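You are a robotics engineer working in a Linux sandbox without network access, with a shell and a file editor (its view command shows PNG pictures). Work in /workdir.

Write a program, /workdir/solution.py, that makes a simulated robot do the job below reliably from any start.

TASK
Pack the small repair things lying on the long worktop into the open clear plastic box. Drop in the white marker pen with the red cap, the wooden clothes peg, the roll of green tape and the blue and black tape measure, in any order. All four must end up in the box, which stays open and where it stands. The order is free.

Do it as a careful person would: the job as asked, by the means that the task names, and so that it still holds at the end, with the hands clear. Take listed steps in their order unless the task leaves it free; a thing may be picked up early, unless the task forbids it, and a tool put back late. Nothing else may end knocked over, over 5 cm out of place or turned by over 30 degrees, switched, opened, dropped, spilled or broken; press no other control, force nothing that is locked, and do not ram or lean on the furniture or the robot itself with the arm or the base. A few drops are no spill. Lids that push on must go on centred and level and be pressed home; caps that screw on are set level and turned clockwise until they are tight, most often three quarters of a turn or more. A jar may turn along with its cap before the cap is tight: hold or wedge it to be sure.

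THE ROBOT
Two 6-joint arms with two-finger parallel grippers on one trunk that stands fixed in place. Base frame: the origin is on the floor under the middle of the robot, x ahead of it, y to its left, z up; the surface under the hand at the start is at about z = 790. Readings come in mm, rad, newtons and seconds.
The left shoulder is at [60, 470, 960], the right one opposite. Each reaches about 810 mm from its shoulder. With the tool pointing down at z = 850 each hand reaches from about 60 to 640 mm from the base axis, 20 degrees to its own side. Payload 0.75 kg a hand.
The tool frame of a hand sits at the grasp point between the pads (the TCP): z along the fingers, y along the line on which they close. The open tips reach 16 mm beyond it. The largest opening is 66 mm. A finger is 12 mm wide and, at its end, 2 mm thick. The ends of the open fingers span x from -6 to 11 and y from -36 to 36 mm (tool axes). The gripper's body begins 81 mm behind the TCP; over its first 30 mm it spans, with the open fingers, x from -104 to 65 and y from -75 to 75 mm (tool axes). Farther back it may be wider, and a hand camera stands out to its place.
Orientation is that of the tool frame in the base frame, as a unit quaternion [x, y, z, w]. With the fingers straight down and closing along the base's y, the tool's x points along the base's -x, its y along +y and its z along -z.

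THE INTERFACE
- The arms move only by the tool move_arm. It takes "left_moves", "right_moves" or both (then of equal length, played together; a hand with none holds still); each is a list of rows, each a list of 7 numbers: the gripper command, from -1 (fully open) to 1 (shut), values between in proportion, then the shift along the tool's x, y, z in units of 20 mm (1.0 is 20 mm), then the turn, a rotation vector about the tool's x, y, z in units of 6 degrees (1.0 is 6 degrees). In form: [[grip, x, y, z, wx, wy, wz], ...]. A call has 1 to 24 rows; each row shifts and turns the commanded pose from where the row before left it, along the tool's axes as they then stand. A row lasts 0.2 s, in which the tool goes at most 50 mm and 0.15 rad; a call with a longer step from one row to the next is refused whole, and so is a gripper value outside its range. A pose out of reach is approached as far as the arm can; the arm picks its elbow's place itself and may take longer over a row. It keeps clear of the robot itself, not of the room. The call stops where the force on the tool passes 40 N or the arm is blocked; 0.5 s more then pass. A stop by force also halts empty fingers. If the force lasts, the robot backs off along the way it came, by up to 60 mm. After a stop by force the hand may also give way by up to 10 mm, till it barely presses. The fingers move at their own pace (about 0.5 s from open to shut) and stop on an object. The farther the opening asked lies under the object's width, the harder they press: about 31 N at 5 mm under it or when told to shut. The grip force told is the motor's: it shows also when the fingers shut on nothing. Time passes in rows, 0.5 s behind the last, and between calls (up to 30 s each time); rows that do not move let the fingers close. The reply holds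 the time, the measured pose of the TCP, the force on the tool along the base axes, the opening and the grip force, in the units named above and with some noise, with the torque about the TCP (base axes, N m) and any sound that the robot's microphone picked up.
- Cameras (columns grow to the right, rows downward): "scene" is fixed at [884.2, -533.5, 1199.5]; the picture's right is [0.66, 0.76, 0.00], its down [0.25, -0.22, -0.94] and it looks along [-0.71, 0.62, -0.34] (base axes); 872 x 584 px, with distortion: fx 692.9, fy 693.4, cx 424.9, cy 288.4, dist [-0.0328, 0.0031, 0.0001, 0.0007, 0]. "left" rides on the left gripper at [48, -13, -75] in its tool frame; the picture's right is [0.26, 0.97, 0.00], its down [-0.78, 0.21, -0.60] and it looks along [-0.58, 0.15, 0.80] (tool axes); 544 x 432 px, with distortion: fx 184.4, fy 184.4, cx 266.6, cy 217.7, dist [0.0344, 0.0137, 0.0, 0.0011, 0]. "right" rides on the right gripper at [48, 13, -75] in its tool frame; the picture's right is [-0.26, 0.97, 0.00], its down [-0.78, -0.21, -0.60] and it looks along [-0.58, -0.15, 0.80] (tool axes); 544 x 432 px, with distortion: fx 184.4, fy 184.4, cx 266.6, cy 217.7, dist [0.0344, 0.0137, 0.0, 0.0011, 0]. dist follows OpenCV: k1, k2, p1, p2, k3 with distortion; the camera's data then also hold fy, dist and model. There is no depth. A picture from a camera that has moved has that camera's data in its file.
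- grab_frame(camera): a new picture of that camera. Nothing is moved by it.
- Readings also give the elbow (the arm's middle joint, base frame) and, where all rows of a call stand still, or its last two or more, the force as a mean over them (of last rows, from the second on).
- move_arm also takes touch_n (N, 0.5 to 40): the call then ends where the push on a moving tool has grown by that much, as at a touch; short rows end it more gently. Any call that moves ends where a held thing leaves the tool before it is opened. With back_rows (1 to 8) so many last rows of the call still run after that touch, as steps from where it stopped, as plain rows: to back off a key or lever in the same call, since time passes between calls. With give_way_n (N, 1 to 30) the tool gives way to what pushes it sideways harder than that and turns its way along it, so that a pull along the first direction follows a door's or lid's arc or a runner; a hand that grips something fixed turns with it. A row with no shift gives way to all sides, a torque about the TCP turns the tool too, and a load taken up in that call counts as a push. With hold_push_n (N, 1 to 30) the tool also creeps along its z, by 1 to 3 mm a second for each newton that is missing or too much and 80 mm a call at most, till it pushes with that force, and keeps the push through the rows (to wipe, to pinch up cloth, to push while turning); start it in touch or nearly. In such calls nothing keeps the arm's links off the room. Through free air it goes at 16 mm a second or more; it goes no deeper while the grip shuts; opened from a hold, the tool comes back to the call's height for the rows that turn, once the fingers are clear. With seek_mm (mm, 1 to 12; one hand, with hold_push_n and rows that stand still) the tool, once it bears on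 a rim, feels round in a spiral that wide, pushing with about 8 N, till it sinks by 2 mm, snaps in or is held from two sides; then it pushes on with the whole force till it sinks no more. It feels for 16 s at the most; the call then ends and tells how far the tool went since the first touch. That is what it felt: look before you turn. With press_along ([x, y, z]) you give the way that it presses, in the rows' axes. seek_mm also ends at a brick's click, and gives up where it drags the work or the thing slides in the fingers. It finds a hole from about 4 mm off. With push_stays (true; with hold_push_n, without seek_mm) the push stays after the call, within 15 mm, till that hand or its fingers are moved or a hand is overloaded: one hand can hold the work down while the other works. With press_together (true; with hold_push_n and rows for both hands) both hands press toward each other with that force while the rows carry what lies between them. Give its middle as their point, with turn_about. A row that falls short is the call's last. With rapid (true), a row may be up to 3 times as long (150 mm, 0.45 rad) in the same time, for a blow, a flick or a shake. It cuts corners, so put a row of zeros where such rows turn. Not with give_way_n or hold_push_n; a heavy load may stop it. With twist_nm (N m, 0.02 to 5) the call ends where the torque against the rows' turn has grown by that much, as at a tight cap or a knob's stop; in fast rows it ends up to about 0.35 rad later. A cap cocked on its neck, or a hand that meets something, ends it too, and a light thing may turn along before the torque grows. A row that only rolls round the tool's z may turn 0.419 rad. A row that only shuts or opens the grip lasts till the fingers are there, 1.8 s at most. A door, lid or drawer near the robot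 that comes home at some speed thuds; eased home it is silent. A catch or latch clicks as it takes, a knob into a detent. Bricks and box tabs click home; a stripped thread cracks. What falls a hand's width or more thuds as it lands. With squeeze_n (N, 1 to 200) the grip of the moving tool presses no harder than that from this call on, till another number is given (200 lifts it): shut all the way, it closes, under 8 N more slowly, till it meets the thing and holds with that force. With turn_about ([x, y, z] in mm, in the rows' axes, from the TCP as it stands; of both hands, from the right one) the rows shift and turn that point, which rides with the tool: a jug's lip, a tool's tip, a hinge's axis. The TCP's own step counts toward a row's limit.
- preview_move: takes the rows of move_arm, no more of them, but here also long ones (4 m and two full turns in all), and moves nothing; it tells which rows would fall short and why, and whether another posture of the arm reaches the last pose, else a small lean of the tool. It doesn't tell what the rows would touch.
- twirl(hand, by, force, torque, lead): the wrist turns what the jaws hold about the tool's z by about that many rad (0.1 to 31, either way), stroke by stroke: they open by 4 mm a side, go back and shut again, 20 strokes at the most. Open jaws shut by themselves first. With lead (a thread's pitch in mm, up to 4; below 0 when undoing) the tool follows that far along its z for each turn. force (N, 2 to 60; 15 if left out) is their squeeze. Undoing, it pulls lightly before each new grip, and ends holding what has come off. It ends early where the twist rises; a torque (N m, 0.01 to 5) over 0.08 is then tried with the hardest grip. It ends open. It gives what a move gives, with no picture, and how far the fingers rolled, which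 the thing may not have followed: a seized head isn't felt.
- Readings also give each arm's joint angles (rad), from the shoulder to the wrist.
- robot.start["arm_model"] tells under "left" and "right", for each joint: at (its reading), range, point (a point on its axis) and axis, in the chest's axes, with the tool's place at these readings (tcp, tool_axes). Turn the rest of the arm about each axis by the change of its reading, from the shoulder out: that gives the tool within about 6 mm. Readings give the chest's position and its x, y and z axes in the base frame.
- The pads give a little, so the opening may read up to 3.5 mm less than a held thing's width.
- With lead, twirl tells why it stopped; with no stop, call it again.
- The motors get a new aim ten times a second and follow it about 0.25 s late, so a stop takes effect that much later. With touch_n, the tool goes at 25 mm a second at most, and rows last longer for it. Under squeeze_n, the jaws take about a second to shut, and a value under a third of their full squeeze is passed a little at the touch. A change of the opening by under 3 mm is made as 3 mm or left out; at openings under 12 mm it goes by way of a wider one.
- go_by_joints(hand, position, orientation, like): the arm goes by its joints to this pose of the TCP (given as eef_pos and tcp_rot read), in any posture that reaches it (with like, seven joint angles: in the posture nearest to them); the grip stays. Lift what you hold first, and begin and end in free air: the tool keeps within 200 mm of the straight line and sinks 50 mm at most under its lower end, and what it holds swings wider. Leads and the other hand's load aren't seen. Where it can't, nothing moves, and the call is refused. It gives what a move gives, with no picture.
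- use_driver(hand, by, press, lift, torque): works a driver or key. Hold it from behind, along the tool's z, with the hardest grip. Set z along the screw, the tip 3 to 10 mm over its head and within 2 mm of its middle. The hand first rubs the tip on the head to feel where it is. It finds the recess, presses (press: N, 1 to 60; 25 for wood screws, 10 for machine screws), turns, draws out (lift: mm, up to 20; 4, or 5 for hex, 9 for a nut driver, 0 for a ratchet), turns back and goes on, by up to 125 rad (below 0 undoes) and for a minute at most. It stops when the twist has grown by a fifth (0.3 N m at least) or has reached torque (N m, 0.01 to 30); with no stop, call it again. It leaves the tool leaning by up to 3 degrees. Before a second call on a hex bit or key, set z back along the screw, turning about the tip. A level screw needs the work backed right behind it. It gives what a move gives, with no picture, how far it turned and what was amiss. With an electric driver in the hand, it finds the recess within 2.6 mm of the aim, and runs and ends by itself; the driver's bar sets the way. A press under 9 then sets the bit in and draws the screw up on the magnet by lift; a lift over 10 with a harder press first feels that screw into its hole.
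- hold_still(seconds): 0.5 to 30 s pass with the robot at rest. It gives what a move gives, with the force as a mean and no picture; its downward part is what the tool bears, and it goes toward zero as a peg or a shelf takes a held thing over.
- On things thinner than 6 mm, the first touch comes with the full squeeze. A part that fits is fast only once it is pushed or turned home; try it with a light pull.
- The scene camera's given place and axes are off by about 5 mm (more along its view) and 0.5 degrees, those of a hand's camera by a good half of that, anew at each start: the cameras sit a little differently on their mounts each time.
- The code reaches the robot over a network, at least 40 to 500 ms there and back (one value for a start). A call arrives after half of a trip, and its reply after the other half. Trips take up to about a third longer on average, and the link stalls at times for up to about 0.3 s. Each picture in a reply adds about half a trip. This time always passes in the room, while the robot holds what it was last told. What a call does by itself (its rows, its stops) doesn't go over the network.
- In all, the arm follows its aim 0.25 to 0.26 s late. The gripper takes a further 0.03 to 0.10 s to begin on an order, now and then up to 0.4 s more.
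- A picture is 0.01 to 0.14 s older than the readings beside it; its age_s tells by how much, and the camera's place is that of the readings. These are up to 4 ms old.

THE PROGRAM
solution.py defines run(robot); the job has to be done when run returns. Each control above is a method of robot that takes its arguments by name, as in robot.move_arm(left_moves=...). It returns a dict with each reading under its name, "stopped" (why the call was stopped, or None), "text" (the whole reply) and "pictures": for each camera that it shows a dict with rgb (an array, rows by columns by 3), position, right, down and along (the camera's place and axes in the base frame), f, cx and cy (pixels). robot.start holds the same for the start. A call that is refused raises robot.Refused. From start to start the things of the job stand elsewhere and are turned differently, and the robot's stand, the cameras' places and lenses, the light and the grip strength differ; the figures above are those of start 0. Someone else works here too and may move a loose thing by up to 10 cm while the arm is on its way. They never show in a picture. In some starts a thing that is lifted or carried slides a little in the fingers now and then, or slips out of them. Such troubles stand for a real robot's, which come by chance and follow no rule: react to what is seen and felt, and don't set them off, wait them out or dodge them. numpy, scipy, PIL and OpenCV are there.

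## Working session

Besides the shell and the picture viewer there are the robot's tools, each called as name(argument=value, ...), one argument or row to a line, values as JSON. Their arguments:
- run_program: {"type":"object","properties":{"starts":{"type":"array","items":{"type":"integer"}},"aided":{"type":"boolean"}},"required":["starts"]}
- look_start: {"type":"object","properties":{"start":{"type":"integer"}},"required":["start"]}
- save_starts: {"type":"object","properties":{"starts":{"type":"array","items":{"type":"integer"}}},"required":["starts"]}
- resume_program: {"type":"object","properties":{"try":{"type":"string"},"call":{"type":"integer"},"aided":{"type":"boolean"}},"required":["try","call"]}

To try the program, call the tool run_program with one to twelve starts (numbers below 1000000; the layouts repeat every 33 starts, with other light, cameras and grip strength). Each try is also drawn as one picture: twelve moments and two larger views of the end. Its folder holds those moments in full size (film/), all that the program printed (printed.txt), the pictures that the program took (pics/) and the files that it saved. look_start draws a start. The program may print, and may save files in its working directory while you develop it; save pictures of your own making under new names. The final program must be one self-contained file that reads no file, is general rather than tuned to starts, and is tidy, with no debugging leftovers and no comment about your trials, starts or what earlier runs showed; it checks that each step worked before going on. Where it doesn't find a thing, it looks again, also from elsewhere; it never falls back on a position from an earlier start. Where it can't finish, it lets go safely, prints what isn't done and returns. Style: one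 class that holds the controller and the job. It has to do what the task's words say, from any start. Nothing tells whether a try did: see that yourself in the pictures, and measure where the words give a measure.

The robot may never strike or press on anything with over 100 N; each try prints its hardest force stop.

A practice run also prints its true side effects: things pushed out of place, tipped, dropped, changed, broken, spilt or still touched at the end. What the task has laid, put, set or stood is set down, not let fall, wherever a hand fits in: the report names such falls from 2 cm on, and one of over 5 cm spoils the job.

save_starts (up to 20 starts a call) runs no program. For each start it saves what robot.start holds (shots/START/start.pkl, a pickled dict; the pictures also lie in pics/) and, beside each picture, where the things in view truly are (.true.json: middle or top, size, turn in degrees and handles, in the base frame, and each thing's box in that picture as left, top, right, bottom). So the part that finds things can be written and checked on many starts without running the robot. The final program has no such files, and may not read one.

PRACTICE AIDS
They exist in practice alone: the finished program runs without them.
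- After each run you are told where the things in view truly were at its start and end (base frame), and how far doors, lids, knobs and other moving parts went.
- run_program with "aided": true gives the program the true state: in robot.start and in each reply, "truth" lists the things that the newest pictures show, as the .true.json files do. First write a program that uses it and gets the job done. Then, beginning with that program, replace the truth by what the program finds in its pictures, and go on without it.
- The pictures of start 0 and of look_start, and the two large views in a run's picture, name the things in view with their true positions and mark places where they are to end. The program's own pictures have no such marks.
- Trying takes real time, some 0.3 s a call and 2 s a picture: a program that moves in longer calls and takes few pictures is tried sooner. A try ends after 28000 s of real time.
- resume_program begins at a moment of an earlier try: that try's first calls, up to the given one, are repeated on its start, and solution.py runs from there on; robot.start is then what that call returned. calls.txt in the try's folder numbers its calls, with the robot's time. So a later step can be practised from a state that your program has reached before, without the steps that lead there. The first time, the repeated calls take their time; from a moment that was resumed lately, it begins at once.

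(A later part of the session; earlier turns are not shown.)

```bash
cd /workdir; cat src/c_see.py
```

```text
# ---------------------------------------------------------------------------------------- colours

RED, WHITE, GREEN, WOOD, DARK, HAZE, PLAIN = range(7)


def tints(view):
    """Log brightness, redness and blueness of each pixel, against the worktop in the light there."""
    log = np.log(cv2.GaussianBlur(view.rgb.astype(np.float32), (0, 0), 0.7) + 8)
    tint = np.dstack([log[..., 1], log[..., 0] - log[..., 1], log[..., 2] - log[..., 1]])
    height, width = view.free.shape
    y, x = np.mgrid[-0.5:0.5:height * 1j, -0.5:0.5:width * 1j].astype(np.float32)
    terms = np.dstack([np.ones_like(x), x, y, x * x, x * y, y * y])
    ahead, aside = footprint(view)[:, ::4, ::4]
    chosen = view.free[::4, ::4] > 0
    worktop = chosen & (ahead > 280) & (ahead < 640) & (np.abs(aside) < 540)
    chosen = worktop if worktop.sum() > 100 else chosen
    known, basis = cv2.blur(tint, (5, 5))[::4, ::4][chosen], terms[::4, ::4][chosen]
    light = np.vstack([np.median(known, 0), np.zeros((5, 3))])
    for _ in range(6):
        trust = np.exp(-0.5 * (((known - basis @ light) / (0.25, 0.04, 0.04)) ** 2).sum(1, keepdims=True)) + 1e-9
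        light = np.linalg.solve(basis.T @ (basis * trust) + np.diag([0, 1, 1, 1, 1, 1]) * trust.sum() * 1e-4,
                                basis.T @ (known * trust))
    return np.moveaxis(tint - terms @ light.astype(np.float32), -1, 0)


def colours(view):
    """For each colour a picture that is 1 where it shows, -1 where it doesn't and 0 where hidden."""
    def ramp(value, low, high):
        return np.clip((value - low) / (high - low) * 2 - 1, -1, 1)

    bright, red, blue = tints(view)
    pale = cv2.GaussianBlur(blue - 0.3 * red + 0.15 * bright, (0, 0), 0.7)
    found = np.zeros((7,) + bright.shape, np.float32)
    found[RED] = ramp(red + 0.7 * np.minimum(blue, 0), 0.12, 0.45)
    found[WHITE] = np.minimum(ramp(pale + 0.2 * bright, 0.04, 0.18), ramp(bright, -0.3, 0))
    found[GREEN] = ramp(np.minimum(-red, -1.3 * blue), 0.03, 0.25)
    found[WOOD] = np.minimum(ramp(np.minimum(-blue, 2 * red) - 0.08 * bright, 0.06, 0.25), ramp(bright, -1.5, -1.1))
    coloured = found[[RED, GREEN, WOOD]].max(0)
    found[DARK] = np.minimum(ramp(2 * blue - bright, 0.1, 1.2), -coloured)
    neutral = cv2.erode(view.free * ((coloured < 0) & (bright > -0.7) & (pale < 0.5)), np.ones((3, 3))).astype(np.float32)
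    found[HAZE] = ramp(masked_blur(pale, neutral, 1) - masked_blur(pale, neutral, 10), -0.04, 0.04) * neutral
    found[PLAIN] = ramp(-np.hypot(np.hypot(red, blue), 0.3 * bright), -0.25, -0.15)
    return found * view.free


# ------------------------------------------------------------------------------------------ things

RANDOM = np.random.default_rng(0)
RIM = 61.0


def both(a, b):
    """The signed distance to where two solids overlap, from the distances to each."""
    return np.hypot(np.maximum(a, 0), np.maximum(b, 0)) + np.minimum(np.maximum(a, b), 0)


def cavity(x, y, z):
    """The signed distance to the inside of the box's walls, at the height z over its underside."""
    depth = np.maximum(RIM - z, 0)
    radius = 21 - 0.05 * depth
    return both(np.abs(x) - 76.5 + 0.127 * depth + radius, np.abs(y) - 40.5 + 0.144 * depth + radius) - radius


def box_solid(x, y, z):
    return both(np.maximum(cavity(x, y, RIM) - 4.5, np.minimum(-cavity(x, y, z), z - 2)), z - RIM)


def measure_solid(x, y, z):
    case = both(both(np.hypot(x * (1 + 0.0015 * np.minimum(z, 0)), np.maximum(z, 0)) - 33, -33 - z), np.abs(y) - 14)
    return np.minimum(case, both(np.hypot(x, z) - 27, np.abs(y) - 16))


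def distance(solid, points):
    return solid(points[..., 0], points[..., 1], points[..., 2])


def surface(solid, half):
    """Points that cover a solid's surface densely."""
    cloud = (RANDOM.uniform(-1, 1, (40000, 3)) * np.add(half, 2)).astype(np.float32)
    cloud = cloud[np.abs(distance(solid, cloud) - 0.5) < 1.2][:4000]
    slope = np.stack([distance(solid, cloud + step) - distance(solid, cloud - step) for step in 0.05 * np.eye(3)], -1)
    return (cloud - 10 * slope * distance(solid, cloud)[:, None]).astype(np.float32)


def spread_out(cloud, count):
    gaps, chosen = np.full(len(cloud), np.inf), [np.abs(cloud).sum(1).argmax()]
    while len(chosen) < count:
        gaps = np.minimum(gaps, np.linalg.norm(cloud - cloud[chosen[-1]], axis=1))
        chosen.append(gaps.argmax())
    return cloud[chosen]


def ring(edge, z):
    """Points at the height z on the line where edge(x, y) is zero."""
    points = grid(np.arange(-85, 85, 0.5), np.arange(-50, 50, 0.5), [z])
    return points[np.abs(edge(points[:, 0], points[:, 1])) < 0.26]


def model(name, solid, cloud, parts, **facts):
    """A thing, in its own axes with z up.

    parts: (colour, sign, points); the outline of the points has that colour inside (sign 1) or
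    outside (-1) for at least the width `band`.  rest: the height of its origin on the worktop.
    sure: the least score of a true fit.  width: what the fingers shut on.  wall: how far aside of
    the middle it is gripped.  grips: the ranges of shift, height, pitch, roll, skew and gap (see
    grip_pose).  lies: how high it is to lie in the box.  fall: how far it is dropped there.
    berth: how far it keeps from the box's walls till then.
    """
    return Record(name=name, solid=solid, skin=spread_out(cloud, 110), parts=parts, **{"wall": 0.0, **facts})


def marker_model():
    def solid(x, y, z):
        return both(np.hypot(y, z) - 8.8, np.abs(x) - 67.5)

    cloud = surface(solid, (67.5, 9, 9))
    x = cloud[:, 0]
    parts = [(WHITE, 1, cloud[(x > -60) & (x < 18)]), (RED, 1, cloud[x > 20]), (RED, 1, cloud[x < -60])]
    return model("marker pen", solid, cloud, parts, band=6, rest=9.0, sure=0.42, width=17.6,
                 lies=44, fall=22, berth=5,
                 grips=[(-30, 30), (-7.3, -6), (-0.6, 0.6), (-0.12, 0.12), (-0.5, 0.5), (29, 51)])


def measure_model():
    cloud = surface(measure_solid, (35, 16, 33))
    parts = [(DARK, 1, cloud * np.float32([1, 1.12, 1]))]
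    return model("tape measure", measure_solid, cloud, parts, band=10, rest=33.0, sure=0.38, width=32,
                 lies=36, fall=10, berth=1,
                 grips=[(-6, 6), (-9, 5), (-0.6, 0.6), (-0.1, 0.1), (-0.2, 0.2), (48, 66)])


def peg_model():
    def solid(x, y, z):
        return both(both(np.abs(x) - 36, np.abs(y) - 6), np.abs(z) - 5)

    cloud = surface(solid, (36, 6, 5))
    return model("clothes peg", solid, cloud, [(WOOD, 1, cloud)], band=5, rest=5.0, sure=0.38, width=12,
                 lies=29, fall=12, berth=5,
                 grips=[(-6, 18), (-3.6, -2.4), (-0.55, 0.55), (-0.16, 0.16), (-0.7, 0.7), (22, 46)])


def roll_model():
    def solid(x, y, z):
        return both(np.abs(np.hypot(x, y) - 23.5) - 7.5, np.abs(z) - 9.5)

    cloud = surface(solid, (31, 31, 9.5))
    parts = [(GREEN, 1, cloud), (GREEN, -1, ring(lambda x, y: np.hypot(x, y) - 18.5, 9.5))]
    return model("roll of tape", solid, cloud, parts, band=8, rest=9.5, sure=0.5, width=16, wall=23.5,
                 lies=12, fall=9, berth=1,
                 grips=[(-3, 3), (-5.5, -2), (-0.5, 0.5), (-0.06, 0.06), (-0.01, 0.01), (30, 44)])


def box_model():
    rim = np.vstack([ring(lambda x, y: cavity(x, y, RIM) - 4, z) for z in (RIM - 5, RIM)])
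    cloud = np.vstack([rim, ring(lambda x, y: cavity(x, y, 2) - 1.5, 2)])
    return model("box", box_solid, cloud, [(HAZE, 1, rim), (HAZE, 1, cloud)], band=7, rest=0.0, sure=0.22)


MARKER, MEASURE, PEG, ROLL, BOX = marker_model(), measure_model(), peg_model(), roll_model(), box_model()

# ------------------------------------------------------------------------------------ finding things


def minimise(cost, centre, spread, rounds=10, count=140):
    """Cross-entropy search; gives the best trial and its cost."""
    centre, shape = np.array(centre, float), np.diag(np.square(spread, dtype=float))
    best = centre
    for _ in range(rounds):
        trials = RANDOM.multivariate_normal(centre, shape, count, check_valid="ignore")
        trials[0], trials[1] = best, centre
        costs = cost(trials)
        elite = trials[np.argsort(costs)[:count // 7]]
        best, centre, shape = elite[0], elite.mean(0), 0.7 * np.cov(elite.T) + 0.3 * shape
    return best, costs.min()


def marks(thing, eye):
    """Points on both sides of the thing's outlines as seen from the eye: (colour, points, weights)."""
    ahead = -eye / np.linalg.norm(eye)
    across = np.linalg.svd(ahead[None])[2][1:]
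    offsets = thing.band * np.array([-1, -0.5, -0.17, 0.17, 0.5, 1])
    found = []
    for colour, sign, points in thing.parts:
        flat = (points - eye) @ across.T / ((points - eye) @ ahead)[:, None]
        hull = cv2.convexHull((1000 * flat).astype(np.float32), returnPoints=False)[:, 0]
        hull = np.append(hull, hull[0])
        way = np.cumsum(np.r_[0, np.linalg.norm(np.diff(flat[hull], axis=0), axis=1)]) * np.linalg.norm(eye)
        stations = np.linspace(0, way[-1], int(np.clip(way[-1] / 5, 8, 64)), endpoint=False)
        line = np.stack([np.interp(stations, way, axis) for axis in points[hull].T], -1)
        outward = np.cross(np.roll(line, -1, 0) - np.roll(line, 1, 0), line - eye)
        outward *= np.sign(np.sum(outward * (line - line.mean(0)))) / np.linalg.norm(outward, axis=1, keepdims=True)
        shells = (line[:, None] + offsets[:, None] * outward[:, None]).reshape(-1, 3)
        found.append((colour, shells.astype(np.float32), np.tile(-sign * np.sign(offsets), len(line))))
    total = sum(len(weights) for _, _, weights in found)
    return [(colour, shells, (weights / total).astype(np.float32)) for colour, shells, weights in found]


def visible(thing, view, frame):
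    """The share of the thing that lies in the picture and clear of the fingers."""
    return sample(view, view.free, apply(frame, thing.skin)[None]).mean()


def fit(thing, views, guess, spread, axes=np.eye(3)):
    """The pose near the guess that suits the pictures best, and its score (1 for a perfect match).

    spread tells how far the guess may be off: three shifts along and three turns about the axes.
    """
    frame, score = guess, 0.0
    for scale in (np.array(spread, float), 0.35 * np.array(spread)):
        tests = [(view, marks(thing, (inverse(frame) @ view.pose)[:3, 3])) for view in views
                 if visible(thing, view, frame) > 0.1]
        to_room = np.kron(np.eye(2), axes) * scale

        def cost(steps):
            frames, total = nudged(frame, steps @ to_room.T), 0.001 * (steps ** 2).sum(1)
            for view, groups in tests:
                seen = inverse(view.pose) @ frames
                for colour, points, weights in groups:
                    pixels = project(view, apply(seen, points))
                    total -= cv2.remap(view.colours[colour], pixels, None, cv2.INTER_LINEAR) @ weights
            return total

        step, lowest = minimise(cost, np.zeros(6), np.ones(6), 7)
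        frame = nudged(frame, to_room @ step)
        score = -lowest / max(0.5, sum(visible(thing, view, frame) for view, _ in tests))
    return frame, score


def masked(view, keep):
    """A copy of the view in which only these pixels count."""
    free = view.free & keep.astype(np.uint8)
    return Record(**{**vars(view), "free": free, "colours": view.colours * free})


def without(view, thing, frame, margin=5):
    """The view less what a thing covers in it."""
    points = apply(inverse(view.pose) @ frame, thing.skin)
    cover = np.zeros_like(view.free)
    if (points[:, 2] > 1).any():
        cv2.fillConvexPoly(cover, cv2.convexHull(project(view, points[points[:, 2] > 1]).astype(np.int32)), 1)
    return masked(view, cv2.dilate(cover, np.ones((margin, margin))) == 0)


def merged(views, colour, height):
    """How much of the views shows the colour (0 to 2) at each second place of the map, at a height."""
    level = MAP[::2, ::2] + np.float32([0, 0, height])
    cover = sum(sample(view, view.free * np.float32(1), level) for view in views)
    return sum(sample(view, view.colours[colour] + view.free, level) for view in views) / (cover + 0.5)


def candidates(thing, views, rest, region, count=3):
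    """Likely poses within the region for a thing that lies like `rest`."""
    height = rest[2, 3] - TABLE + apply(pose(rotation=rest[:3, :3]), thing.parts[0][2])[:, 2].mean()
    groups = marks(thing, 1000 * rest[2, :3])
    images = {colour: merged(views, colour, height) for colour in {part[0] for part in thing.parts}}
    turns = pose(rotation=turn(2, np.arange(36) * np.pi / 18) @ rest[:3, :3])
    scores = np.zeros((len(turns),) + region.shape, np.float32)
    for score, frame in zip(scores, turns):
        for colour, points, weights in groups:
            kernel = np.zeros((105, 105), np.float32)
            np.add.at(kernel, tuple(np.round(apply(frame, points)[:, :2] / 2 + 52).astype(int).T), weights)
            score += cv2.filter2D(images[colour], -1, cv2.GaussianBlur(kernel, (0, 0), 0.7))
    peaks = np.where(region, scores.max(0), -np.inf).astype(np.float32)
    for _ in range(count):
        i, j = np.unravel_index(peaks.argmax(), peaks.shape)
        yield pose((*MAP[2 * i, 2 * j, :2], rest[2, 3])) @ turns[scores[:, i, j].argmax()]
        cv2.circle(peaks, (int(j), int(i)), 15, -np.inf, -1)


def front_edge(views):
    """The x at which the worktop begins."""
    return MAP_CORNER[0] + 2 * np.argmax((merged(views, PLAIN, 0) > 1.1).mean(1) > 0.6)


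def best_fit(results):
    return max(results, key=lambda result: result[1])


def find_resting(thing, views, region, count=3):
    """Where in the region the thing rests on the worktop, and the score of that."""
    turns = (0, 1, 2) if thing is MEASURE else (0,)
    return best_fit(fit(thing, views, guess @ pose(rotation=turn(2, angle)), (5, 5, 0, 0, 0, 0.2))
                    for guess in candidates(thing, views, pose((0, 0, TABLE + thing.rest)), region, count)
                    for angle in turns)


def find_raised(thing, views, region, hints=()):
    """Where in the region the thing lies at any height and slant; of like fits the lower one counts."""
    guesses = [guess for height in (4, 22, 40, 60)
               for guess in candidates(thing, views, pose((0, 0, TABLE + thing.rest + height)), region, 1)]
    fits = [fit(thing, views, guess, (6, 6, 7, 0.25, 0.25, 0.2)) for guess in guesses + list(hints)]
    return max(fits, key=lambda result: result[1] - 0.002 * result[0][2, 3])


def apart(thing, a, b):
    """How far two poses of a thing differ, leaving aside turns that it looks the same after."""
    points = np.zeros((1, 3)) if thing is ROLL else np.array([[50.0, 0, 0], [-50, 0, 0]])
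    return min(np.linalg.norm(apply(a, points) - apply(b, way * points), axis=1).max() for way in (1, -1))


def has_moved(thing, views, old, new, score):
    """Whether a new fit is far enough from the old pose, and enough better, to be believed."""
    return apart(thing, old, new) > 5 and score > fit(thing, views, old, (1, 1, 1, 0.01, 0.01, 0.02))[1] + 0.15


def around(frame, radius):
    """The places of the map (each second one) that lie near a pose."""
    return np.linalg.norm(MAP[::2, ::2, :2] - frame[:2, 3], axis=-1) < radius
```

```bash
cd /workdir; cat src/d_plan.py
```

```text
# ---------------------------------------------------------------------------------------- planning

FINGERTIP = np.array([3.5, 0, 16])
CLUTTER_TOP = TABLE + 100  # how high the other things on the worktop may stand
REACH, EASY_REACH = 586.0, 575.0  # from the shoulder to the wrist: at most, and with little friction showing
RELEASE = 7.0  # how much wider the fingers open to let go in the box


def finger_points(width):
    """Points on the edges of both fingers, for one opening or a stack of them."""
    z = np.arange(16, -81, -4.0)
    back, front, thick = (np.interp(z, [-80, -60, -50, -40, -20, 0, 16], sizes) for sizes in (
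        [-22, -22, -27, -27, -18, -9, -3], [22, 22, 25, 25, 20, 14, 10], [25, 25, 27, 26, 19, 9, 2]))
    edges = [np.column_stack([x, y, z])[:count] for x in (back, front) for y, count in ((thick, None), (0 * z, 7))]
    finger = np.vstack(edges) + np.multiply.outer(width, [[0, 0.5, 0]])
    return np.concatenate([finger, finger * (1, -1, 1)], -2).astype(np.float32)


BODY_POINTS = np.vstack([grid([-27, 0, 27], np.linspace(-76, 76, 7), [-78]), grid([45, 68], [-28, 0, 28], [-72]),
                         grid([-104, -80, -55], [-25, 25], [-90]), grid([-104, 45], [-30, 30], [-130])])


def excess(value, limit=0.0):
    return np.maximum(value - limit, 0)


def clearance(points, obstacles):
    """How far each stack of points stays from the things, each of which counts down to the worktop."""
    least = np.full(points.shape[:-2], 99.0)
    for thing, frame in obstacles:
        lifted = points.copy()
        lifted[..., 2] = np.maximum(points[..., 2], frame[2, 3])
        least = np.minimum(least, distance(thing.solid, apply(inverse(frame), lifted)).min(-1))
    return least


def near(obstacles, frame, radius=230):
    return [(thing, other) for thing, other in obstacles if np.linalg.norm((other - frame)[:2, 3]) < radius]


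def tool_cost(arm, tool, width, obstacles, lift):
    """The cost of a tool pose: reach (also when lifted), posture, and nearness to anything."""
    shoulder = arm.shoulder + arm.shift
    length = span(shoulder, raised(tool, lift))
    twist, pitch, roll = np.abs(backward(shoulder, tool) - arm.bias).T[3:]
    lean = np.arccos(np.clip(-tool[:, 2, 2], -1, 1))
    cost = 0.5 * excess(length, REACH) ** 2 + 0.3 * excess(length, EASY_REACH - 5)
    cost += 12 * lean ** 2 + 100 * excess(lean, 0.6) + 0.6 * roll
    cost += 300 * (excess(roll, 2.7) + excess(twist, 1.3) + excess(0.45, pitch) + excess(pitch, 2.0))
    fingers, body = apply(tool, finger_points(width)), apply(tool, BODY_POINTS)
    cost += 2 * excess(4.5, clearance(fingers, obstacles)) ** 2 + 4 * excess(TABLE + 1.5, fingers[..., 2].min(1)) ** 2
    cost += excess(9, clearance(body, obstacles)) ** 2 + excess(TABLE + 25, body[..., 2].min(1)) ** 2
    behind = body[..., 0] - tool[:, None, 0, 3] - 30
    return cost + 0.5 * excess(np.minimum(behind, CLUTTER_TOP - body[..., 2])).max(1)


def grip_pose(thing, grips, shut=False):
    """The tool in the thing's axes, before or after the fingers have shut and turned it square to them.

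    A grip is: the spin about the thing's z, the shift along it, the height of the lowest fingertip
    corner over its middle, the tool's pitch, roll and skew against it, and the gap of the fingers.
    """
    spin, shift, height, pitch, roll, skew, gap = np.moveaxis(grips, -1, 0)
    height = height + 6.5 * np.abs(np.sin(pitch)) + gap / 2 * np.abs(np.sin(roll))
    askew = np.eye(3) if shut else attitude(skew, 0.0, roll)
    tips = pose(np.stack([shift, np.full_like(shift, thing.wall), height], -1), askew @ turn(1, np.pi + pitch))
    return pose(rotation=turn(2, spin)) @ tips @ pose(-FINGERTIP)


def pick_cost(arm, thing, frame, grips, obstacles):
    low, high = np.transpose(thing.grips)
    off = (2 * grips[:, 1:] - low - high) / (high - low)
    tool, obstacles = frame @ grip_pose(thing, grips), near(obstacles, frame)
    squared = apply(tool @ inverse(grip_pose(thing, grips, True)), thing.skin[:30])
    return (tool_cost(arm, tool, grips[:, 6], obstacles + [(thing, frame)], 40)
            + excess(4, clearance(squared, obstacles)) ** 2
            + (off ** 2) @ (3, 1, 2, 12, 12, 5) + 60 * (excess(np.abs(off), 1) ** 2).sum(1))


def place_pose(base, places, grip):
    """The thing in the room, for places (x, y, z, the tool's yaw, pitch, roll) over the base."""
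    unspin = turn(2, np.arctan2(grip[..., 0, 1], grip[..., 1, 1]))
    return base @ pose(places[..., :3], attitude(*np.moveaxis(places[..., 3:], -1, 0)) @ unspin)


def box_cost(arm, thing, grip, box, places, obstacles):
    """The cost of dropping the thing on a place in the box: low, clear of everything, leaving room for the rest."""
    frames = place_pose(box, places, grip)
    x, y, z, _, pitch, roll = places.T
    landed, obstacles = apply(frames, thing.skin), near(obstacles, box)
    held = landed + np.float32([0, 0, thing.fall])
    cost = tool_cost(arm, raised(frames, thing.fall) @ grip, thing.width + RELEASE, obstacles,
                     excess(TABLE + RIM + 6, held[..., 2].min(1)))
    above = z - thing.lies
    cost += 0.3 * above + 0.7 * excess(above) + 0.3 * excess(above, 8) ** 2
    cost += 1.5 * excess(0.5, clearance(landed, obstacles)) ** 2
    for other, frame in obstacles:
        cost += excess(thing.berth if other is BOX else 5, clearance(held, [(other, frame)])) ** 2
    cost += 5 * excess(cavity(*np.moveaxis(apply(inverse(box), held)[..., :2], -1, 0), RIM).max(1), -3) ** 2
    if thing is ROLL:
        return cost + 180 * (pitch ** 2 + roll ** 2) + 3 * excess(39, np.abs(x))
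    if thing is MEASURE:
        aside = apply(inverse(box), landed)[..., 1]
        past_middle = np.minimum(aside.max(1), -aside.min(1))
        return cost + 180 * (pitch ** 2 + roll ** 2) + 0.5 * excess(31, np.abs(x)) + 1.5 * excess(past_middle, 8)
    if thing is MARKER:
        return (cost + 130 * pitch ** 2 + 15 * roll ** 2 + 0.15 * x ** 2
                + 0.6 * excess(5, clearance(landed, [(BOX, box)])) ** 2)
    return cost + 60 * pitch ** 2 + 20 * roll ** 2


def table_cost(arm, other, thing, grip, places, obstacles, front):
    """The cost of setting the thing down on the worktop where the other arm can take it."""
    frames = place_pose(np.eye(4), places, grip)
    skin = apply(frames, thing.skin)
    cost = tool_cost(arm, frames @ grip, thing.width + 2 * RELEASE, obstacles, 40)
    cost += 0.05 * excess(40, clearance(skin, obstacles)) ** 2
    cost += 0.2 * excess(front + 25, skin[..., 0].min(1)) ** 2 + 0.2 * excess(skin[..., 0].max(1), front + 230) ** 2
    cost += 0.2 * excess(np.linalg.norm(places[:, :2] - other.shoulder[:2], axis=1), 520)
    cost += 8 * (skin[..., 2].min(1) - TABLE - 1.5) ** 2 + 2000 * places[:, 4] ** 2
    return cost + places[:, 5] ** 2 * (20 if thing is MARKER else 2000)


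def best_of(cost, starts, spread):
    """Search briefly from each start, then thoroughly from the most promising."""
    for rounds, count, share in ((6, 84, 1.0), (24, 175, 0.6)):
        found = sorted((minimise(cost, start, np.multiply(spread, share), rounds, count) for start in starts),
                       key=lambda result: result[1])
        starts = [trial for trial, _ in found[:3]]
    return found[0]


PLACE_SPREAD = (8, 6, 8, 0.08, 0.08, 0.15)


def box_starts(thing):
    any_way = thing is ROLL or thing is PEG
    spots = [(x, y) for x in ((0,) if thing is MARKER else (-35, 35)) for y in ((0,) if any_way else (-14, 14))]
    yaws = np.arange(1, 12, 2) * np.pi / 6 if any_way else (0, np.pi)
    return [(x, y, thing.lies + 3, yaw, 0, 0) for x, y in spots for yaw in yaws]


def plan_grip(arm, thing, frame, obstacles, box=None):
    """The arm's best grip on the thing and its cost; with a box, that of putting it in as well."""
    low, high = np.transpose(thing.grips)
    grips = [(spin, *(low + high) / 2) for spin in (np.arange(4) * np.pi / 2 if thing is ROLL else (0, np.pi))]
    spread = (0.4 * (thing is ROLL), *(high - low) / 3.5)

    def taking(trials):
        return pick_cost(arm, thing, frame, trials[:, :7], obstacles)

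    def packing(trials):
        hold = grip_pose(thing, trials[:, :7], True)
        return taking(trials) + box_cost(arm, thing, hold, box, trials[:, 7:], obstacles)

    if box is None:
        trial, cost = best_of(taking, grips, spread)
    else:
        trial, cost = best_of(packing, [grip + place for grip in grips for place in box_starts(thing)],
                              spread + PLACE_SPREAD)
    return Record(grip=grip_pose(thing, trial[:7]), hold=grip_pose(thing, trial[:7], True), gap=min(trial[6], 66),
                  cost=cost)
```

```bash
cd /workdir; cat src/e_ctrl.py
```

```text
# ------------------------------------------------------------------------------------------ the job

THINGS = (ROLL, MEASURE, PEG, MARKER)  # packed in this order, they lie lowest
SURVEY = [(275, 310, 0.0), (430, 300, 0.26), (450, 140, 0.55), (400, 60, 0.3), (275, 80, 0.0)]  # x, y, lean
CARRY = TABLE + 90  # things are carried just over the box and the tape measure
SWINGS = np.array([0, -0.25, 0.25, -0.5, 0.5])  # how far a held thing may have turned between the pads
RELAY_COST = 20.0  # of passing a thing to the other hand by way of the worktop
WORST_COST = 150.0  # no plan that costs more is carried out
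ATTEMPTS = 5  # for each thing


class Packer:
    """The controller of both arms, and the job.  A step that fails raises RuntimeError."""

    def __init__(self, robot):
        self.robot, self.reading = robot, robot.start
        self.arms, self.map, self.front, self.worktop = {}, None, None, None
        self.poses = {}  # by name: where the box and the things were last seen
        self.unseen = set()  # the names of things that were let go in the box but are hidden there
        self.held, self.relays = None, []
        for hand, side in SIDE.items():
            tool = self.read_tool(hand)
            shoulder = np.array([60.0, 470.0 * side, 960.0])
            camera = make_view(robot.start["pictures"][hand], (1, 1)).pose
            # aim: the commanded angles.  A joint stops short of them by sag + play * way, where way is
            # the sign of its last motion.  The true angles and place are the read ones plus bias and shift.
            self.arms[hand] = Record(shoulder=shoulder, aim=backward(shoulder, tool), grip=-1.0,
                                     sag=np.zeros(6), play=PLAY, way=np.zeros(6),
                                     bias=np.zeros(6), shift=np.zeros(3), mount=inverse(tool) @ camera)

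    # ---- moving

    def read_tool(self, hand):
        return pose(self.reading[hand + "_eef_pos"], Rotation.from_quat(self.reading[hand + "_tcp_rot"]).as_matrix())

    def read_angles(self, hand):
        return backward(self.arms[hand].shoulder, self.read_tool(hand), 1.0)

    def width(self, hand):
        return float(self.reading[hand + "_width"])

    def tool(self, hand):
        """The true pose of the tool."""
        arm = self.arms[hand]
        return forward(arm.shoulder + arm.shift, self.read_angles(hand) + arm.bias)

    def rows_to(self, hand, goal, step):
        """The rows that take the tool along a straight line to a true pose, leading each joint past its play."""
        arm = self.arms[hand]
        shoulder = arm.shoulder + arm.shift
        start, first, last = self.tool(hand), self.read_angles(hand) + arm.bias, backward(shoulder, goal)
        travel = (goal - start)[:3, 3]
        count = int(max(np.linalg.norm(travel) / step, np.abs(last - first)[3:].sum() / 0.11)) + 1
        rows, before, lead = [], first, arm.aim - first
        for share in np.arange(1, count + 1) / count:
            rotation = forward(shoulder, first + share * (last - first))[:3, :3]
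            angles = backward(shoulder, pose(start[:3, 3] + share * travel, rotation))
            turning = np.abs(angles - before) > 0.002
            arm.way = np.where(turning, np.sign(angles - before), arm.way)
            lead = np.where(turning, arm.sag + arm.play * arm.way - arm.bias, lead)
            rows += rows_between(forward(arm.shoulder, arm.aim), forward(arm.shoulder, angles + lead), arm.grip)
            arm.aim, before = angles + lead, np.where(turning, angles, before)
        return rows

    def settle(self, hand):
        for _ in range(5):
            before = self.read_tool(hand)
            self.reading = self.robot.hold_still(seconds=0.5)
            if np.linalg.norm((self.read_tool(hand) - before)[:3, 3]) < 4:
                break

    def reset_aims(self, hands):
        for hand in hands:
            self.arms[hand].aim, self.arms[hand].way = self.read_angles(hand), np.zeros(6)

    def send(self, hand, rows):
        """Play the rows; False if they were cut short, which sets the aims back to the readings."""
        for first in range(0, len(rows), 24):
            self.reading = self.robot.move_arm(**{hand + "_moves": rows[first:first + 24]})
            if self.reading["stopped"] or any("out of reach" in key for key in self.reading):
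                self.reset_aims(SIDE if self.reading["stopped"] else [hand])
                return False
        return True

    def move(self, hand, goal, step=30.0):
        """Move the tool to a true pose and let it come to rest; how far it ends from there.

        In a stretched arm the joints' friction alone can read as a force that ends the call, so
        there the move is taken up again.
        """
        arm = self.arms[hand]
        for _ in range(5):
            first, way = self.read_angles(hand), arm.way
            arrived = self.send(hand, self.rows_to(hand, goal, step))
            stopped = self.reading["stopped"]
            self.settle(hand)
            if arrived and goal[2, 3] < TABLE + 210:
                self.learn_play(hand, first, way)
            if not stopped or span(arm.shoulder, self.read_tool(hand)) < EASY_REACH - 30:
                break
        return np.linalg.norm((self.tool(hand) - goal)[:3, 3])

    def learn_play(self, hand, first, way):
        """Take the sag and the play of the joints from where a move left them."""
        arm, angles = self.arms[hand], self.read_angles(hand)
        lag, turned = arm.aim - angles, (angles - first) * arm.way
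        reversed_on_the_spot = (arm.way * way < 0) & (turned > 0.003) & (np.abs(angles - first)[1:3].max() < 0.2)
        surprise = np.clip((lag - arm.sag) * arm.way - arm.play, -0.01, 0.01)
        arm.play = np.clip(arm.play + 0.3 * surprise * reversed_on_the_spot, 0.5 * PLAY, 1.7 * PLAY)
        arm.sag = np.where(np.abs(turned) > 0.003, lag - arm.play * arm.way, arm.sag)

    def move_exactly(self, hand, goal, tolerance=2.5):
        """Move slowly, and correct once if need be; how far the tool ends from the goal."""
        error = self.move(hand, goal, 14)
        return self.move(hand, goal, 14) if tolerance < error < 18 else error

    def set_width(self, hand, width):
        arm = self.arms[hand]
        arm.grip = float(np.clip(1 - width / 33, -1, 1))
        self.reading = self.robot.move_arm(**{hand + "_moves": [[arm.grip, 0, 0, 0, 0, 0, 0]]})

    def lifted(self, hand, tool, bottom=CARRY):
        """The tool pose, raised till fingers and load are over this height; drawn in, not to stretch the arm."""
        points, shoulder = FINGERTIP[None], self.arms[hand].shoulder
        if self.held and self.held.hand == hand:
            points = np.vstack([points, apply(inverse(self.held.grip), self.held.thing.skin)])
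        high = raised(tool, excess(bottom, apply(tool, points)[:, 2].min()))
        outward = wrist_offset(shoulder, high) * (1, 1, 0)
        too_far = excess(span(shoulder, high), max(EASY_REACH, span(shoulder, tool) + 4))
        return pose(-too_far * outward / np.linalg.norm(outward)) @ high

    def rise(self, hand):
        tool = self.tool(hand)
        if (self.lifted(hand, tool) - tool)[2, 3] > 8:
            self.move(hand, self.lifted(hand, tool), 20)

    def park(self, hand):
        rest = pointing_down((290, 380 * SIDE[hand], 1040))
        if np.linalg.norm((rest - self.tool(hand))[:3, 3]) > 50:
            self.rise(hand)
            self.move(hand, rest)

    def travel(self, hand, goal):
        """Take the tool over everything in the way to above the goal; False if it doesn't get there."""
        self.park(OTHER[hand])
        self.rise(hand)
        return self.move(hand, self.lifted(hand, goal), 22 if self.held else 30) < 35

    # ---- looking

    def picture(self, camera, slack):
        return make_view(self.robot.grab_frame(camera=camera)["pictures"][camera], slack)

    def learn_offsets(self, hand, view, angles):
        """Explain a located view by offsets of the wrist's joints and a shift of the whole arm."""
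        arm = self.arms[hand]
        tool = view.pose @ inverse(arm.mount)
        arm.bias[3:] = (wrist_angles(angles, tool[:3, :3]) - angles[3:] + np.pi) % (2 * np.pi) - np.pi
        arm.shift = (tool - forward(arm.shoulder, angles + arm.bias))[:3, 3]

    def on_worktop(self, view):
        """The view less the floor and the drawers before the worktop."""
        return masked(view, footprint(view)[0] > self.front + 3)

    def look(self, hand):
        """Take a picture, and learn from it where the hand truly is if the map allows."""
        arm = self.arms[hand]
        view = self.picture(hand, (6, 0.04))
        view.pose = view.guess = self.tool(hand) @ arm.mount
        mask_fingers(view, arm.mount, self.width(hand))
        if locate(view, self.map):
            self.learn_offsets(hand, view, self.read_angles(hand))
        view.colours = colours(view)
        return self.on_worktop(view)

    def viewpoints(self, hand):
        """Lead the hand through the poses from which it overlooks its half of the worktop."""
        for x, y, lean in SURVEY:
            self.travel(hand, pointing_down((x, SIDE[hand] * y, 1010), 0, lean))
            yield

    def survey(self):
        """Picture the worktop with all cameras, calibrate those of the hands and build the map."""
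        for hand in SIDE:
            self.park(hand)
        views, latest = [self.picture("scene", (6, 0.009))], {}
        for hand, arm in self.arms.items():
            taken = [(self.picture(hand, (5, 0.07)), self.tool(hand)) for _ in self.viewpoints(hand)]
            arm.mount = calibrate([view for view, _ in taken], arm.mount, self.width(hand))
            for view, tool in taken:
                view.pose = view.guess = tool @ arm.mount
                mask_fingers(view, arm.mount, self.width(hand))
                views.append(view)
            latest[hand] = views[-1], self.read_angles(hand)
        self.map = build_map(views)
        for hand in SIDE:
            self.learn_offsets(hand, *latest[hand])
        for view in views:
            view.colours = colours(view)
        self.front = front_edge(views[1:])
        ahead, aside = MAP[::2, ::2, 0] - self.front, MAP[::2, ::2, 1]
        self.worktop = (ahead > 5) & (ahead < 380) & (np.abs(aside) < 460)
        return [self.on_worktop(view) for view in views]

    def clear_view(self, hand):
        """Raise the hand and, if it is empty, open its fingers out of the camera's way."""
        self.rise(hand)
        if self.arms[hand].grip > -1 and not (self.held and self.held.hand == hand):
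            self.set_width(hand, 66)

    def tour(self):
        """Fresh views of the whole worktop."""
        for hand in SIDE:
            self.clear_view(hand)
        return [self.look(hand) for hand in SIDE for _ in self.viewpoints(hand)]

    def look_closely(self, frame, first="left"):
        """Views from as steeply above this pose as each hand gets, if it gets near at all."""
        views = []
        for hand in (first, OTHER[first]):
            shoulder = self.arms[hand].shoulder
            x, y = frame[:2, 3] - shoulder[:2]
            if np.hypot(x, y) > 760:
                continue
            self.clear_view(hand)
            tools = pointing_down((*frame[:2, 3], TABLE + 25), np.arctan2(y, x), np.arange(0, 0.7, 0.05))
            for aside in (50, -50):
                choices = tools @ pose((-28, aside, -165))
                self.travel(hand, choices[excess(span(shoulder, choices), EASY_REACH - 3).argmin()])
                views.append(self.past_load(hand, self.look(hand)))
        return views

    def past_load(self, hand, view):
        """The view less what the hand holds."""
        if self.held and self.held.hand == hand:
            return without(view, self.held.thing, self.tool(hand) @ inverse(self.held.grip), 9)
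        return view

    # ---- keeping track

    def note(self, thing, frame):
        """Keep a new pose; what lies in the box goes along with it."""
        if thing is BOX and BOX.name in self.poses:
            old = self.poses[BOX.name]
            if frame[:3, 0] @ old[:3, 0] < 0:
                frame = frame @ pose(rotation=turn(2, np.pi))
            for content in list(filter(self.packed, THINGS)):
                self.poses[content.name] = frame @ inverse(old) @ self.poses[content.name]
        if thing is MARKER or thing is PEG:
            x, y, z = frame[:3, 0]
            frame = pose(frame[:3, 3], attitude(np.arctan2(y, x), -np.arcsin(z)))
        self.poses[thing.name] = frame
        self.unseen.discard(thing.name)

    def packed(self, thing):
        """Whether the thing was last seen inside the box's walls, with its middle under the rim."""
        if thing.name not in self.poses or BOX.name not in self.poses:
            return False
        x, y, z = (inverse(self.poses[BOX.name]) @ self.poses[thing.name])[:3, 3]
        return z < RIM - 2 and cavity(x, y, RIM) < 0

    def obstacles(self, thing):
        return [(other, self.poses[other.name]) for other in (BOX, *THINGS)
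                if other is not thing and other.name in self.poses]

    def beside_box(self, views):
        return [without(view, BOX, self.poses[BOX.name]) for view in views] if BOX.name in self.poses else views

    def find_box(self, near_to, first="left"):
        """Look closely for the box about this pose; gives the views, or None if it isn't there."""
        views = self.look_closely(near_to, first)
        frame, score = best_fit([fit(BOX, views, near_to, (4, 4, 0, 0, 0, 0.08)),
                                 find_resting(BOX, views, self.worktop & around(near_to, 150))])
        if score < BOX.sure:
            return None
        self.note(BOX, frame)
        return views if apart(BOX, frame, near_to) < 50 else self.find_box(frame, first)

    def take_stock(self, views):
        """Find the box and the things beside it in views of the whole worktop; look closer where in doubt."""
        self.find_box(find_resting(BOX, views, self.worktop)[0])
        views = self.beside_box(views)
        for thing in THINGS:
            if self.packed(thing) and thing.name not in self.unseen:
                continue
            frame, score = find_resting(thing, views, self.worktop)
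            if self.packed(thing):
                self.search(thing, [frame] if score > thing.sure - 0.1 else [])
            elif score > thing.sure + 0.1:
                self.note(thing, frame)
            else:
                self.search(thing, [frame, self.poses.pop(thing.name, None), self.poses.get(BOX.name)])

    def search(self, thing, places):
        """Look closely at these places, one after the other, till the thing is found."""
        for place in (place for place in places if place is not None):
            views = self.look_closely(place)
            frame, score = find_resting(thing, self.beside_box(views), self.worktop & around(place, 200))
            if score < thing.sure and place is self.poses.get(BOX.name):
                frame, score = find_raised(thing, views, around(place, 80))
            if score >= thing.sure:
                return self.note(thing, frame)

    def refind(self, thing, view):
        """The pose of a thing that someone may have moved a little, and its score."""
        old = self.poses[thing.name]
        frame, score = fit(thing, [view], old, (4, 4, 0, 0, 0, 0.08 * (thing is not ROLL)))
        if thing is BOX or score < thing.sure + 0.1:
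            elsewhere, rival = find_resting(thing, [view], self.worktop & around(old, 140), 2)
            if rival > score + 0.06:
                return elsewhere, rival
        return frame, score

    # ---- handling

    def choose(self, thing):
        """The best way to take a thing: the grip, the hand, and whether it goes on by the other hand."""
        frame, box, obstacles = self.poses[thing.name], self.poses[BOX.name], self.obstacles(thing)
        away = {hand: np.linalg.norm(frame[:2, 3] - arm.shoulder[:2]) for hand, arm in self.arms.items()}
        plans = [Record(hand=hand, relay=False, **vars(plan_grip(self.arms[hand], thing, frame, obstacles, box)))
                 for hand in SIDE if away[hand] <= max(740, min(away.values()))]
        best = min(plans, key=lambda plan: plan.cost)
        if best.cost > RELAY_COST + 10 and self.relays.count(thing.name) < 2:
            other = self.arms[OTHER[best.hand]]
            handy = pose((*other.shoulder[:2] + (320, 130 * SIDE[best.hand]), TABLE + thing.rest))
            inside = [(content, at) for content, at in obstacles if content is BOX or self.packed(content)]
            relay = Record(hand=best.hand, relay=True, **vars(plan_grip(self.arms[best.hand], thing, frame, obstacles)))
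            relay.cost += RELAY_COST + plan_grip(other, thing, handy, inside, box).cost
            plans.append(relay)
        return min(plans, key=lambda plan: plan.cost)

    def pick(self, thing, plan):
        """Take the thing, checking on the way down that it still lies there; False if it has moved."""
        hand, grip = plan.hand, plan.grip
        self.rise(hand)
        self.set_width(hand, plan.gap)
        if not self.travel(hand, self.poses[thing.name] @ grip):
            raise RuntimeError(f"the hand didn't get over the {thing.name}")
        views = []
        for height in (26, 0):
            views.append(self.look(hand))
            frame, score = self.refind(thing, views[-1])
            if score < thing.sure - 0.06:
                raise RuntimeError(f"the {thing.name} is no longer where it was")
            if apart(thing, frame, self.poses[thing.name]) > 12:
                self.note(thing, frame)
                return False
            spread = (2, 2, 0, 0, 0, 0.04 * (thing is not ROLL))
            self.note(thing, fit(thing, views, self.poses[thing.name], spread)[0])
            if self.move_exactly(hand, raised(self.poses[thing.name] @ grip, height)) > 12:
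                raise RuntimeError(f"the fingers didn't get down to the {thing.name}")
        self.set_width(hand, 0)
        if abs(self.width(hand) - thing.width) > 6:
            self.let_go(hand, plan.gap)
            raise RuntimeError(f"the fingers missed the {thing.name}")
        # The closing fingers centre the thing; along their other two axes it stays where it was.
        off = (inverse(grip) @ inverse(self.poses.pop(thing.name)) @ self.tool(hand))[:3, 3] * (1, 0, 1)
        self.held = Record(hand=hand, thing=thing, width=self.width(hand), grip=plan.hold @ pose(off))
        self.rise(hand)
        self.check_hold()
        return True

    def check_hold(self):
        """Feel that the thing is still held and see whether it has slid in the fingers; gives the rest of the view."""
        hand, thing = self.held.hand, self.held.thing
        if self.width(hand) < 0.5 * self.held.width:
            self.poses[thing.name], self.held = raised(self.tool(hand), RIM), None
            raise RuntimeError(f"the {thing.name} slipped out of the fingers")
        view = self.look(hand)
        tool = self.tool(hand)
        old = tool @ inverse(self.held.grip)
        swung = tool @ pose(FINGERTIP, turn(1, SWINGS)) @ pose(-FINGERTIP) @ inverse(self.held.grip)
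        frame, score = best_fit(fit(thing, [view], guess, (4, 0.7, 3, 0.01, 0.06, 0.02), tool[:3, :3])
                                for guess in swung)
        if score > thing.sure - 0.1 and has_moved(thing, [view], old, frame, score):
            self.held.grip = inverse(frame) @ tool
        return self.past_load(hand, view)

    def lower(self, goal):
        """Take the held thing straight down till the tool has this pose; False if something is in the way."""
        hand = self.held.hand
        top = (self.lifted(hand, goal, TABLE + RIM + 10) - goal)[2, 3]
        for height in (top, 14) if top > 24 else (14,):
            if self.move_exactly(hand, raised(goal, height), 2.5 if height == 14 else 5) > 12:
                return False
            self.look(hand)
        return self.move(hand, goal, 8) < 14

    def let_go(self, hand, width):
        self.set_width(hand, width)
        self.held = None
        self.move(hand, raised(self.tool(hand) @ pose((0, 0, -20)), 12), 10)
        self.rise(hand)

    def set_down(self):
        """Set the held thing down on a free part of the worktop that both arms reach."""
        hand, thing = self.held.hand, self.held.thing
        obstacles = self.obstacles(thing)
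        starts = [(x, y, TABLE + thing.rest + 1.5, yaw, 0, 0) for x in self.front + np.array([70, 140])
                  for y in (-150, -75, 0, 75, 150) for yaw in np.arange(4) * np.pi / 2]

        def cost(places):
            return table_cost(self.arms[hand], self.arms[OTHER[hand]], thing, self.held.grip, places, obstacles,
                              self.front)

        for _ in range(4):
            grip = self.held.grip
            frame = place_pose(np.eye(4), best_of(cost, starts, (20, 20, 1, 0.3, 0.02, 0.05))[0], grip)
            arrived = self.travel(hand, frame @ grip)
            self.check_hold()
            if self.held.grip is grip:
                if arrived and self.lower(frame @ grip):
                    break
                obstacles.append((thing, frame))
        self.relays.append(thing.name)
        frame = self.tool(hand) @ inverse(self.held.grip)
        self.let_go(hand, thing.width + 2 * RELEASE)
        self.search(thing, [frame])

    def put_in(self):
        """Carry the held thing into the box and let it go there; gives its pose then, or None if it can't."""
        hand, thing = self.held.hand, self.held.thing
        for _ in range(4):
            box, grip = self.poses[BOX.name], self.held.grip
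            place, cost = best_of(lambda places: box_cost(self.arms[hand], thing, grip, box, places, self.obstacles(thing)),
                                  box_starts(thing), PLACE_SPREAD)
            if cost > WORST_COST:
                break
            goal = raised(place_pose(box, place, grip), thing.fall) @ grip
            arrived = self.travel(hand, goal)
            view = self.check_hold()
            if self.held.grip is not grip or not arrived:
                continue
            if not has_moved(BOX, [view], box, *self.refind(BOX, view)) and self.lower(goal):
                frame = self.tool(hand) @ inverse(grip)
                self.let_go(hand, self.width(hand) + RELEASE + 1)
                return frame
            if not self.find_box(box, hand):
                break
        return None

    def inspect_box(self, hand, newest, release):
        """See how the things lie in the box, now that the newest was let go there."""
        views = self.find_box(self.poses[BOX.name], hand)
        if not views:
            raise RuntimeError("the box is no longer where it was")
        box = self.poses[BOX.name]
        for thing in list(filter(self.packed, THINGS)):
            frame, score = fit(thing, views, self.poses[thing.name], (3, 5, 3, 0.1, 0.1, 0.1))
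            if score > thing.sure:
                self.note(thing, frame)
        fallen = [raised(release, -newest.fall * share) for share in (0.3, 1, 1.7)]
        frame, score = best_fit([find_raised(newest, views, around(box, 70), fallen),
                                 find_resting(newest, self.beside_box(views), self.worktop & around(box, 200), 2)])
        if score > newest.sure - 0.1:
            self.note(newest, frame)
        else:
            self.note(newest, fallen[1])
            self.unseen.add(newest.name)

    def pack(self, thing):
        """Take the thing one step toward the box: into it, or to where the other hand can get it."""
        if BOX.name not in self.poses or thing.name not in self.poses:
            raise RuntimeError(f"the {thing.name if BOX.name in self.poses else BOX.name} wasn't found")
        plan = self.choose(thing)
        if plan.cost > WORST_COST:
            raise RuntimeError(f"there is no safe way to get the {thing.name} into the box")
        if not self.pick(thing, plan):
            return
        release = None if plan.relay else self.put_in()
        if release is None:
            self.set_down()
        else:
            self.inspect_box(plan.hand, thing, release)

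    def work(self):
        """Pack thing after thing, till each was seen in the box or at least isn't seen anywhere else."""
        self.take_stock(self.survey())
        tries, checked = {thing.name: 0 for thing in THINGS}, False
        while True:
            todo = [thing for thing in THINGS if not self.packed(thing) and tries[thing.name] < 2 * ATTEMPTS]
            if not todo and (checked or not self.unseen):
                return
            checked = not todo
            if todo:
                thing = min(todo, key=lambda thing: tries[thing.name] // ATTEMPTS)
                tries[thing.name] += 1
                try:
                    self.pack(thing)
                    continue
                except RuntimeError as reason:
                    print(f"Looking again: {reason}.")
                    tries[thing.name] += 1
            self.take_stock(self.tour())

    def run(self):
        try:
            self.work()
        except self.robot.Refused as reason:
            print(f"Giving up, as a call was refused: {reason}")
            self.reset_aims(SIDE)
            if self.held:
                self.set_down()
        for hand in SIDE:
            self.park(hand)
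        missing = [thing.name for thing in THINGS if not self.packed(thing)]
        print("Not in the box: " + ", ".join(missing) + "." if missing else "All four things are in the box.")


def run(robot):
    Packer(robot).run()
```

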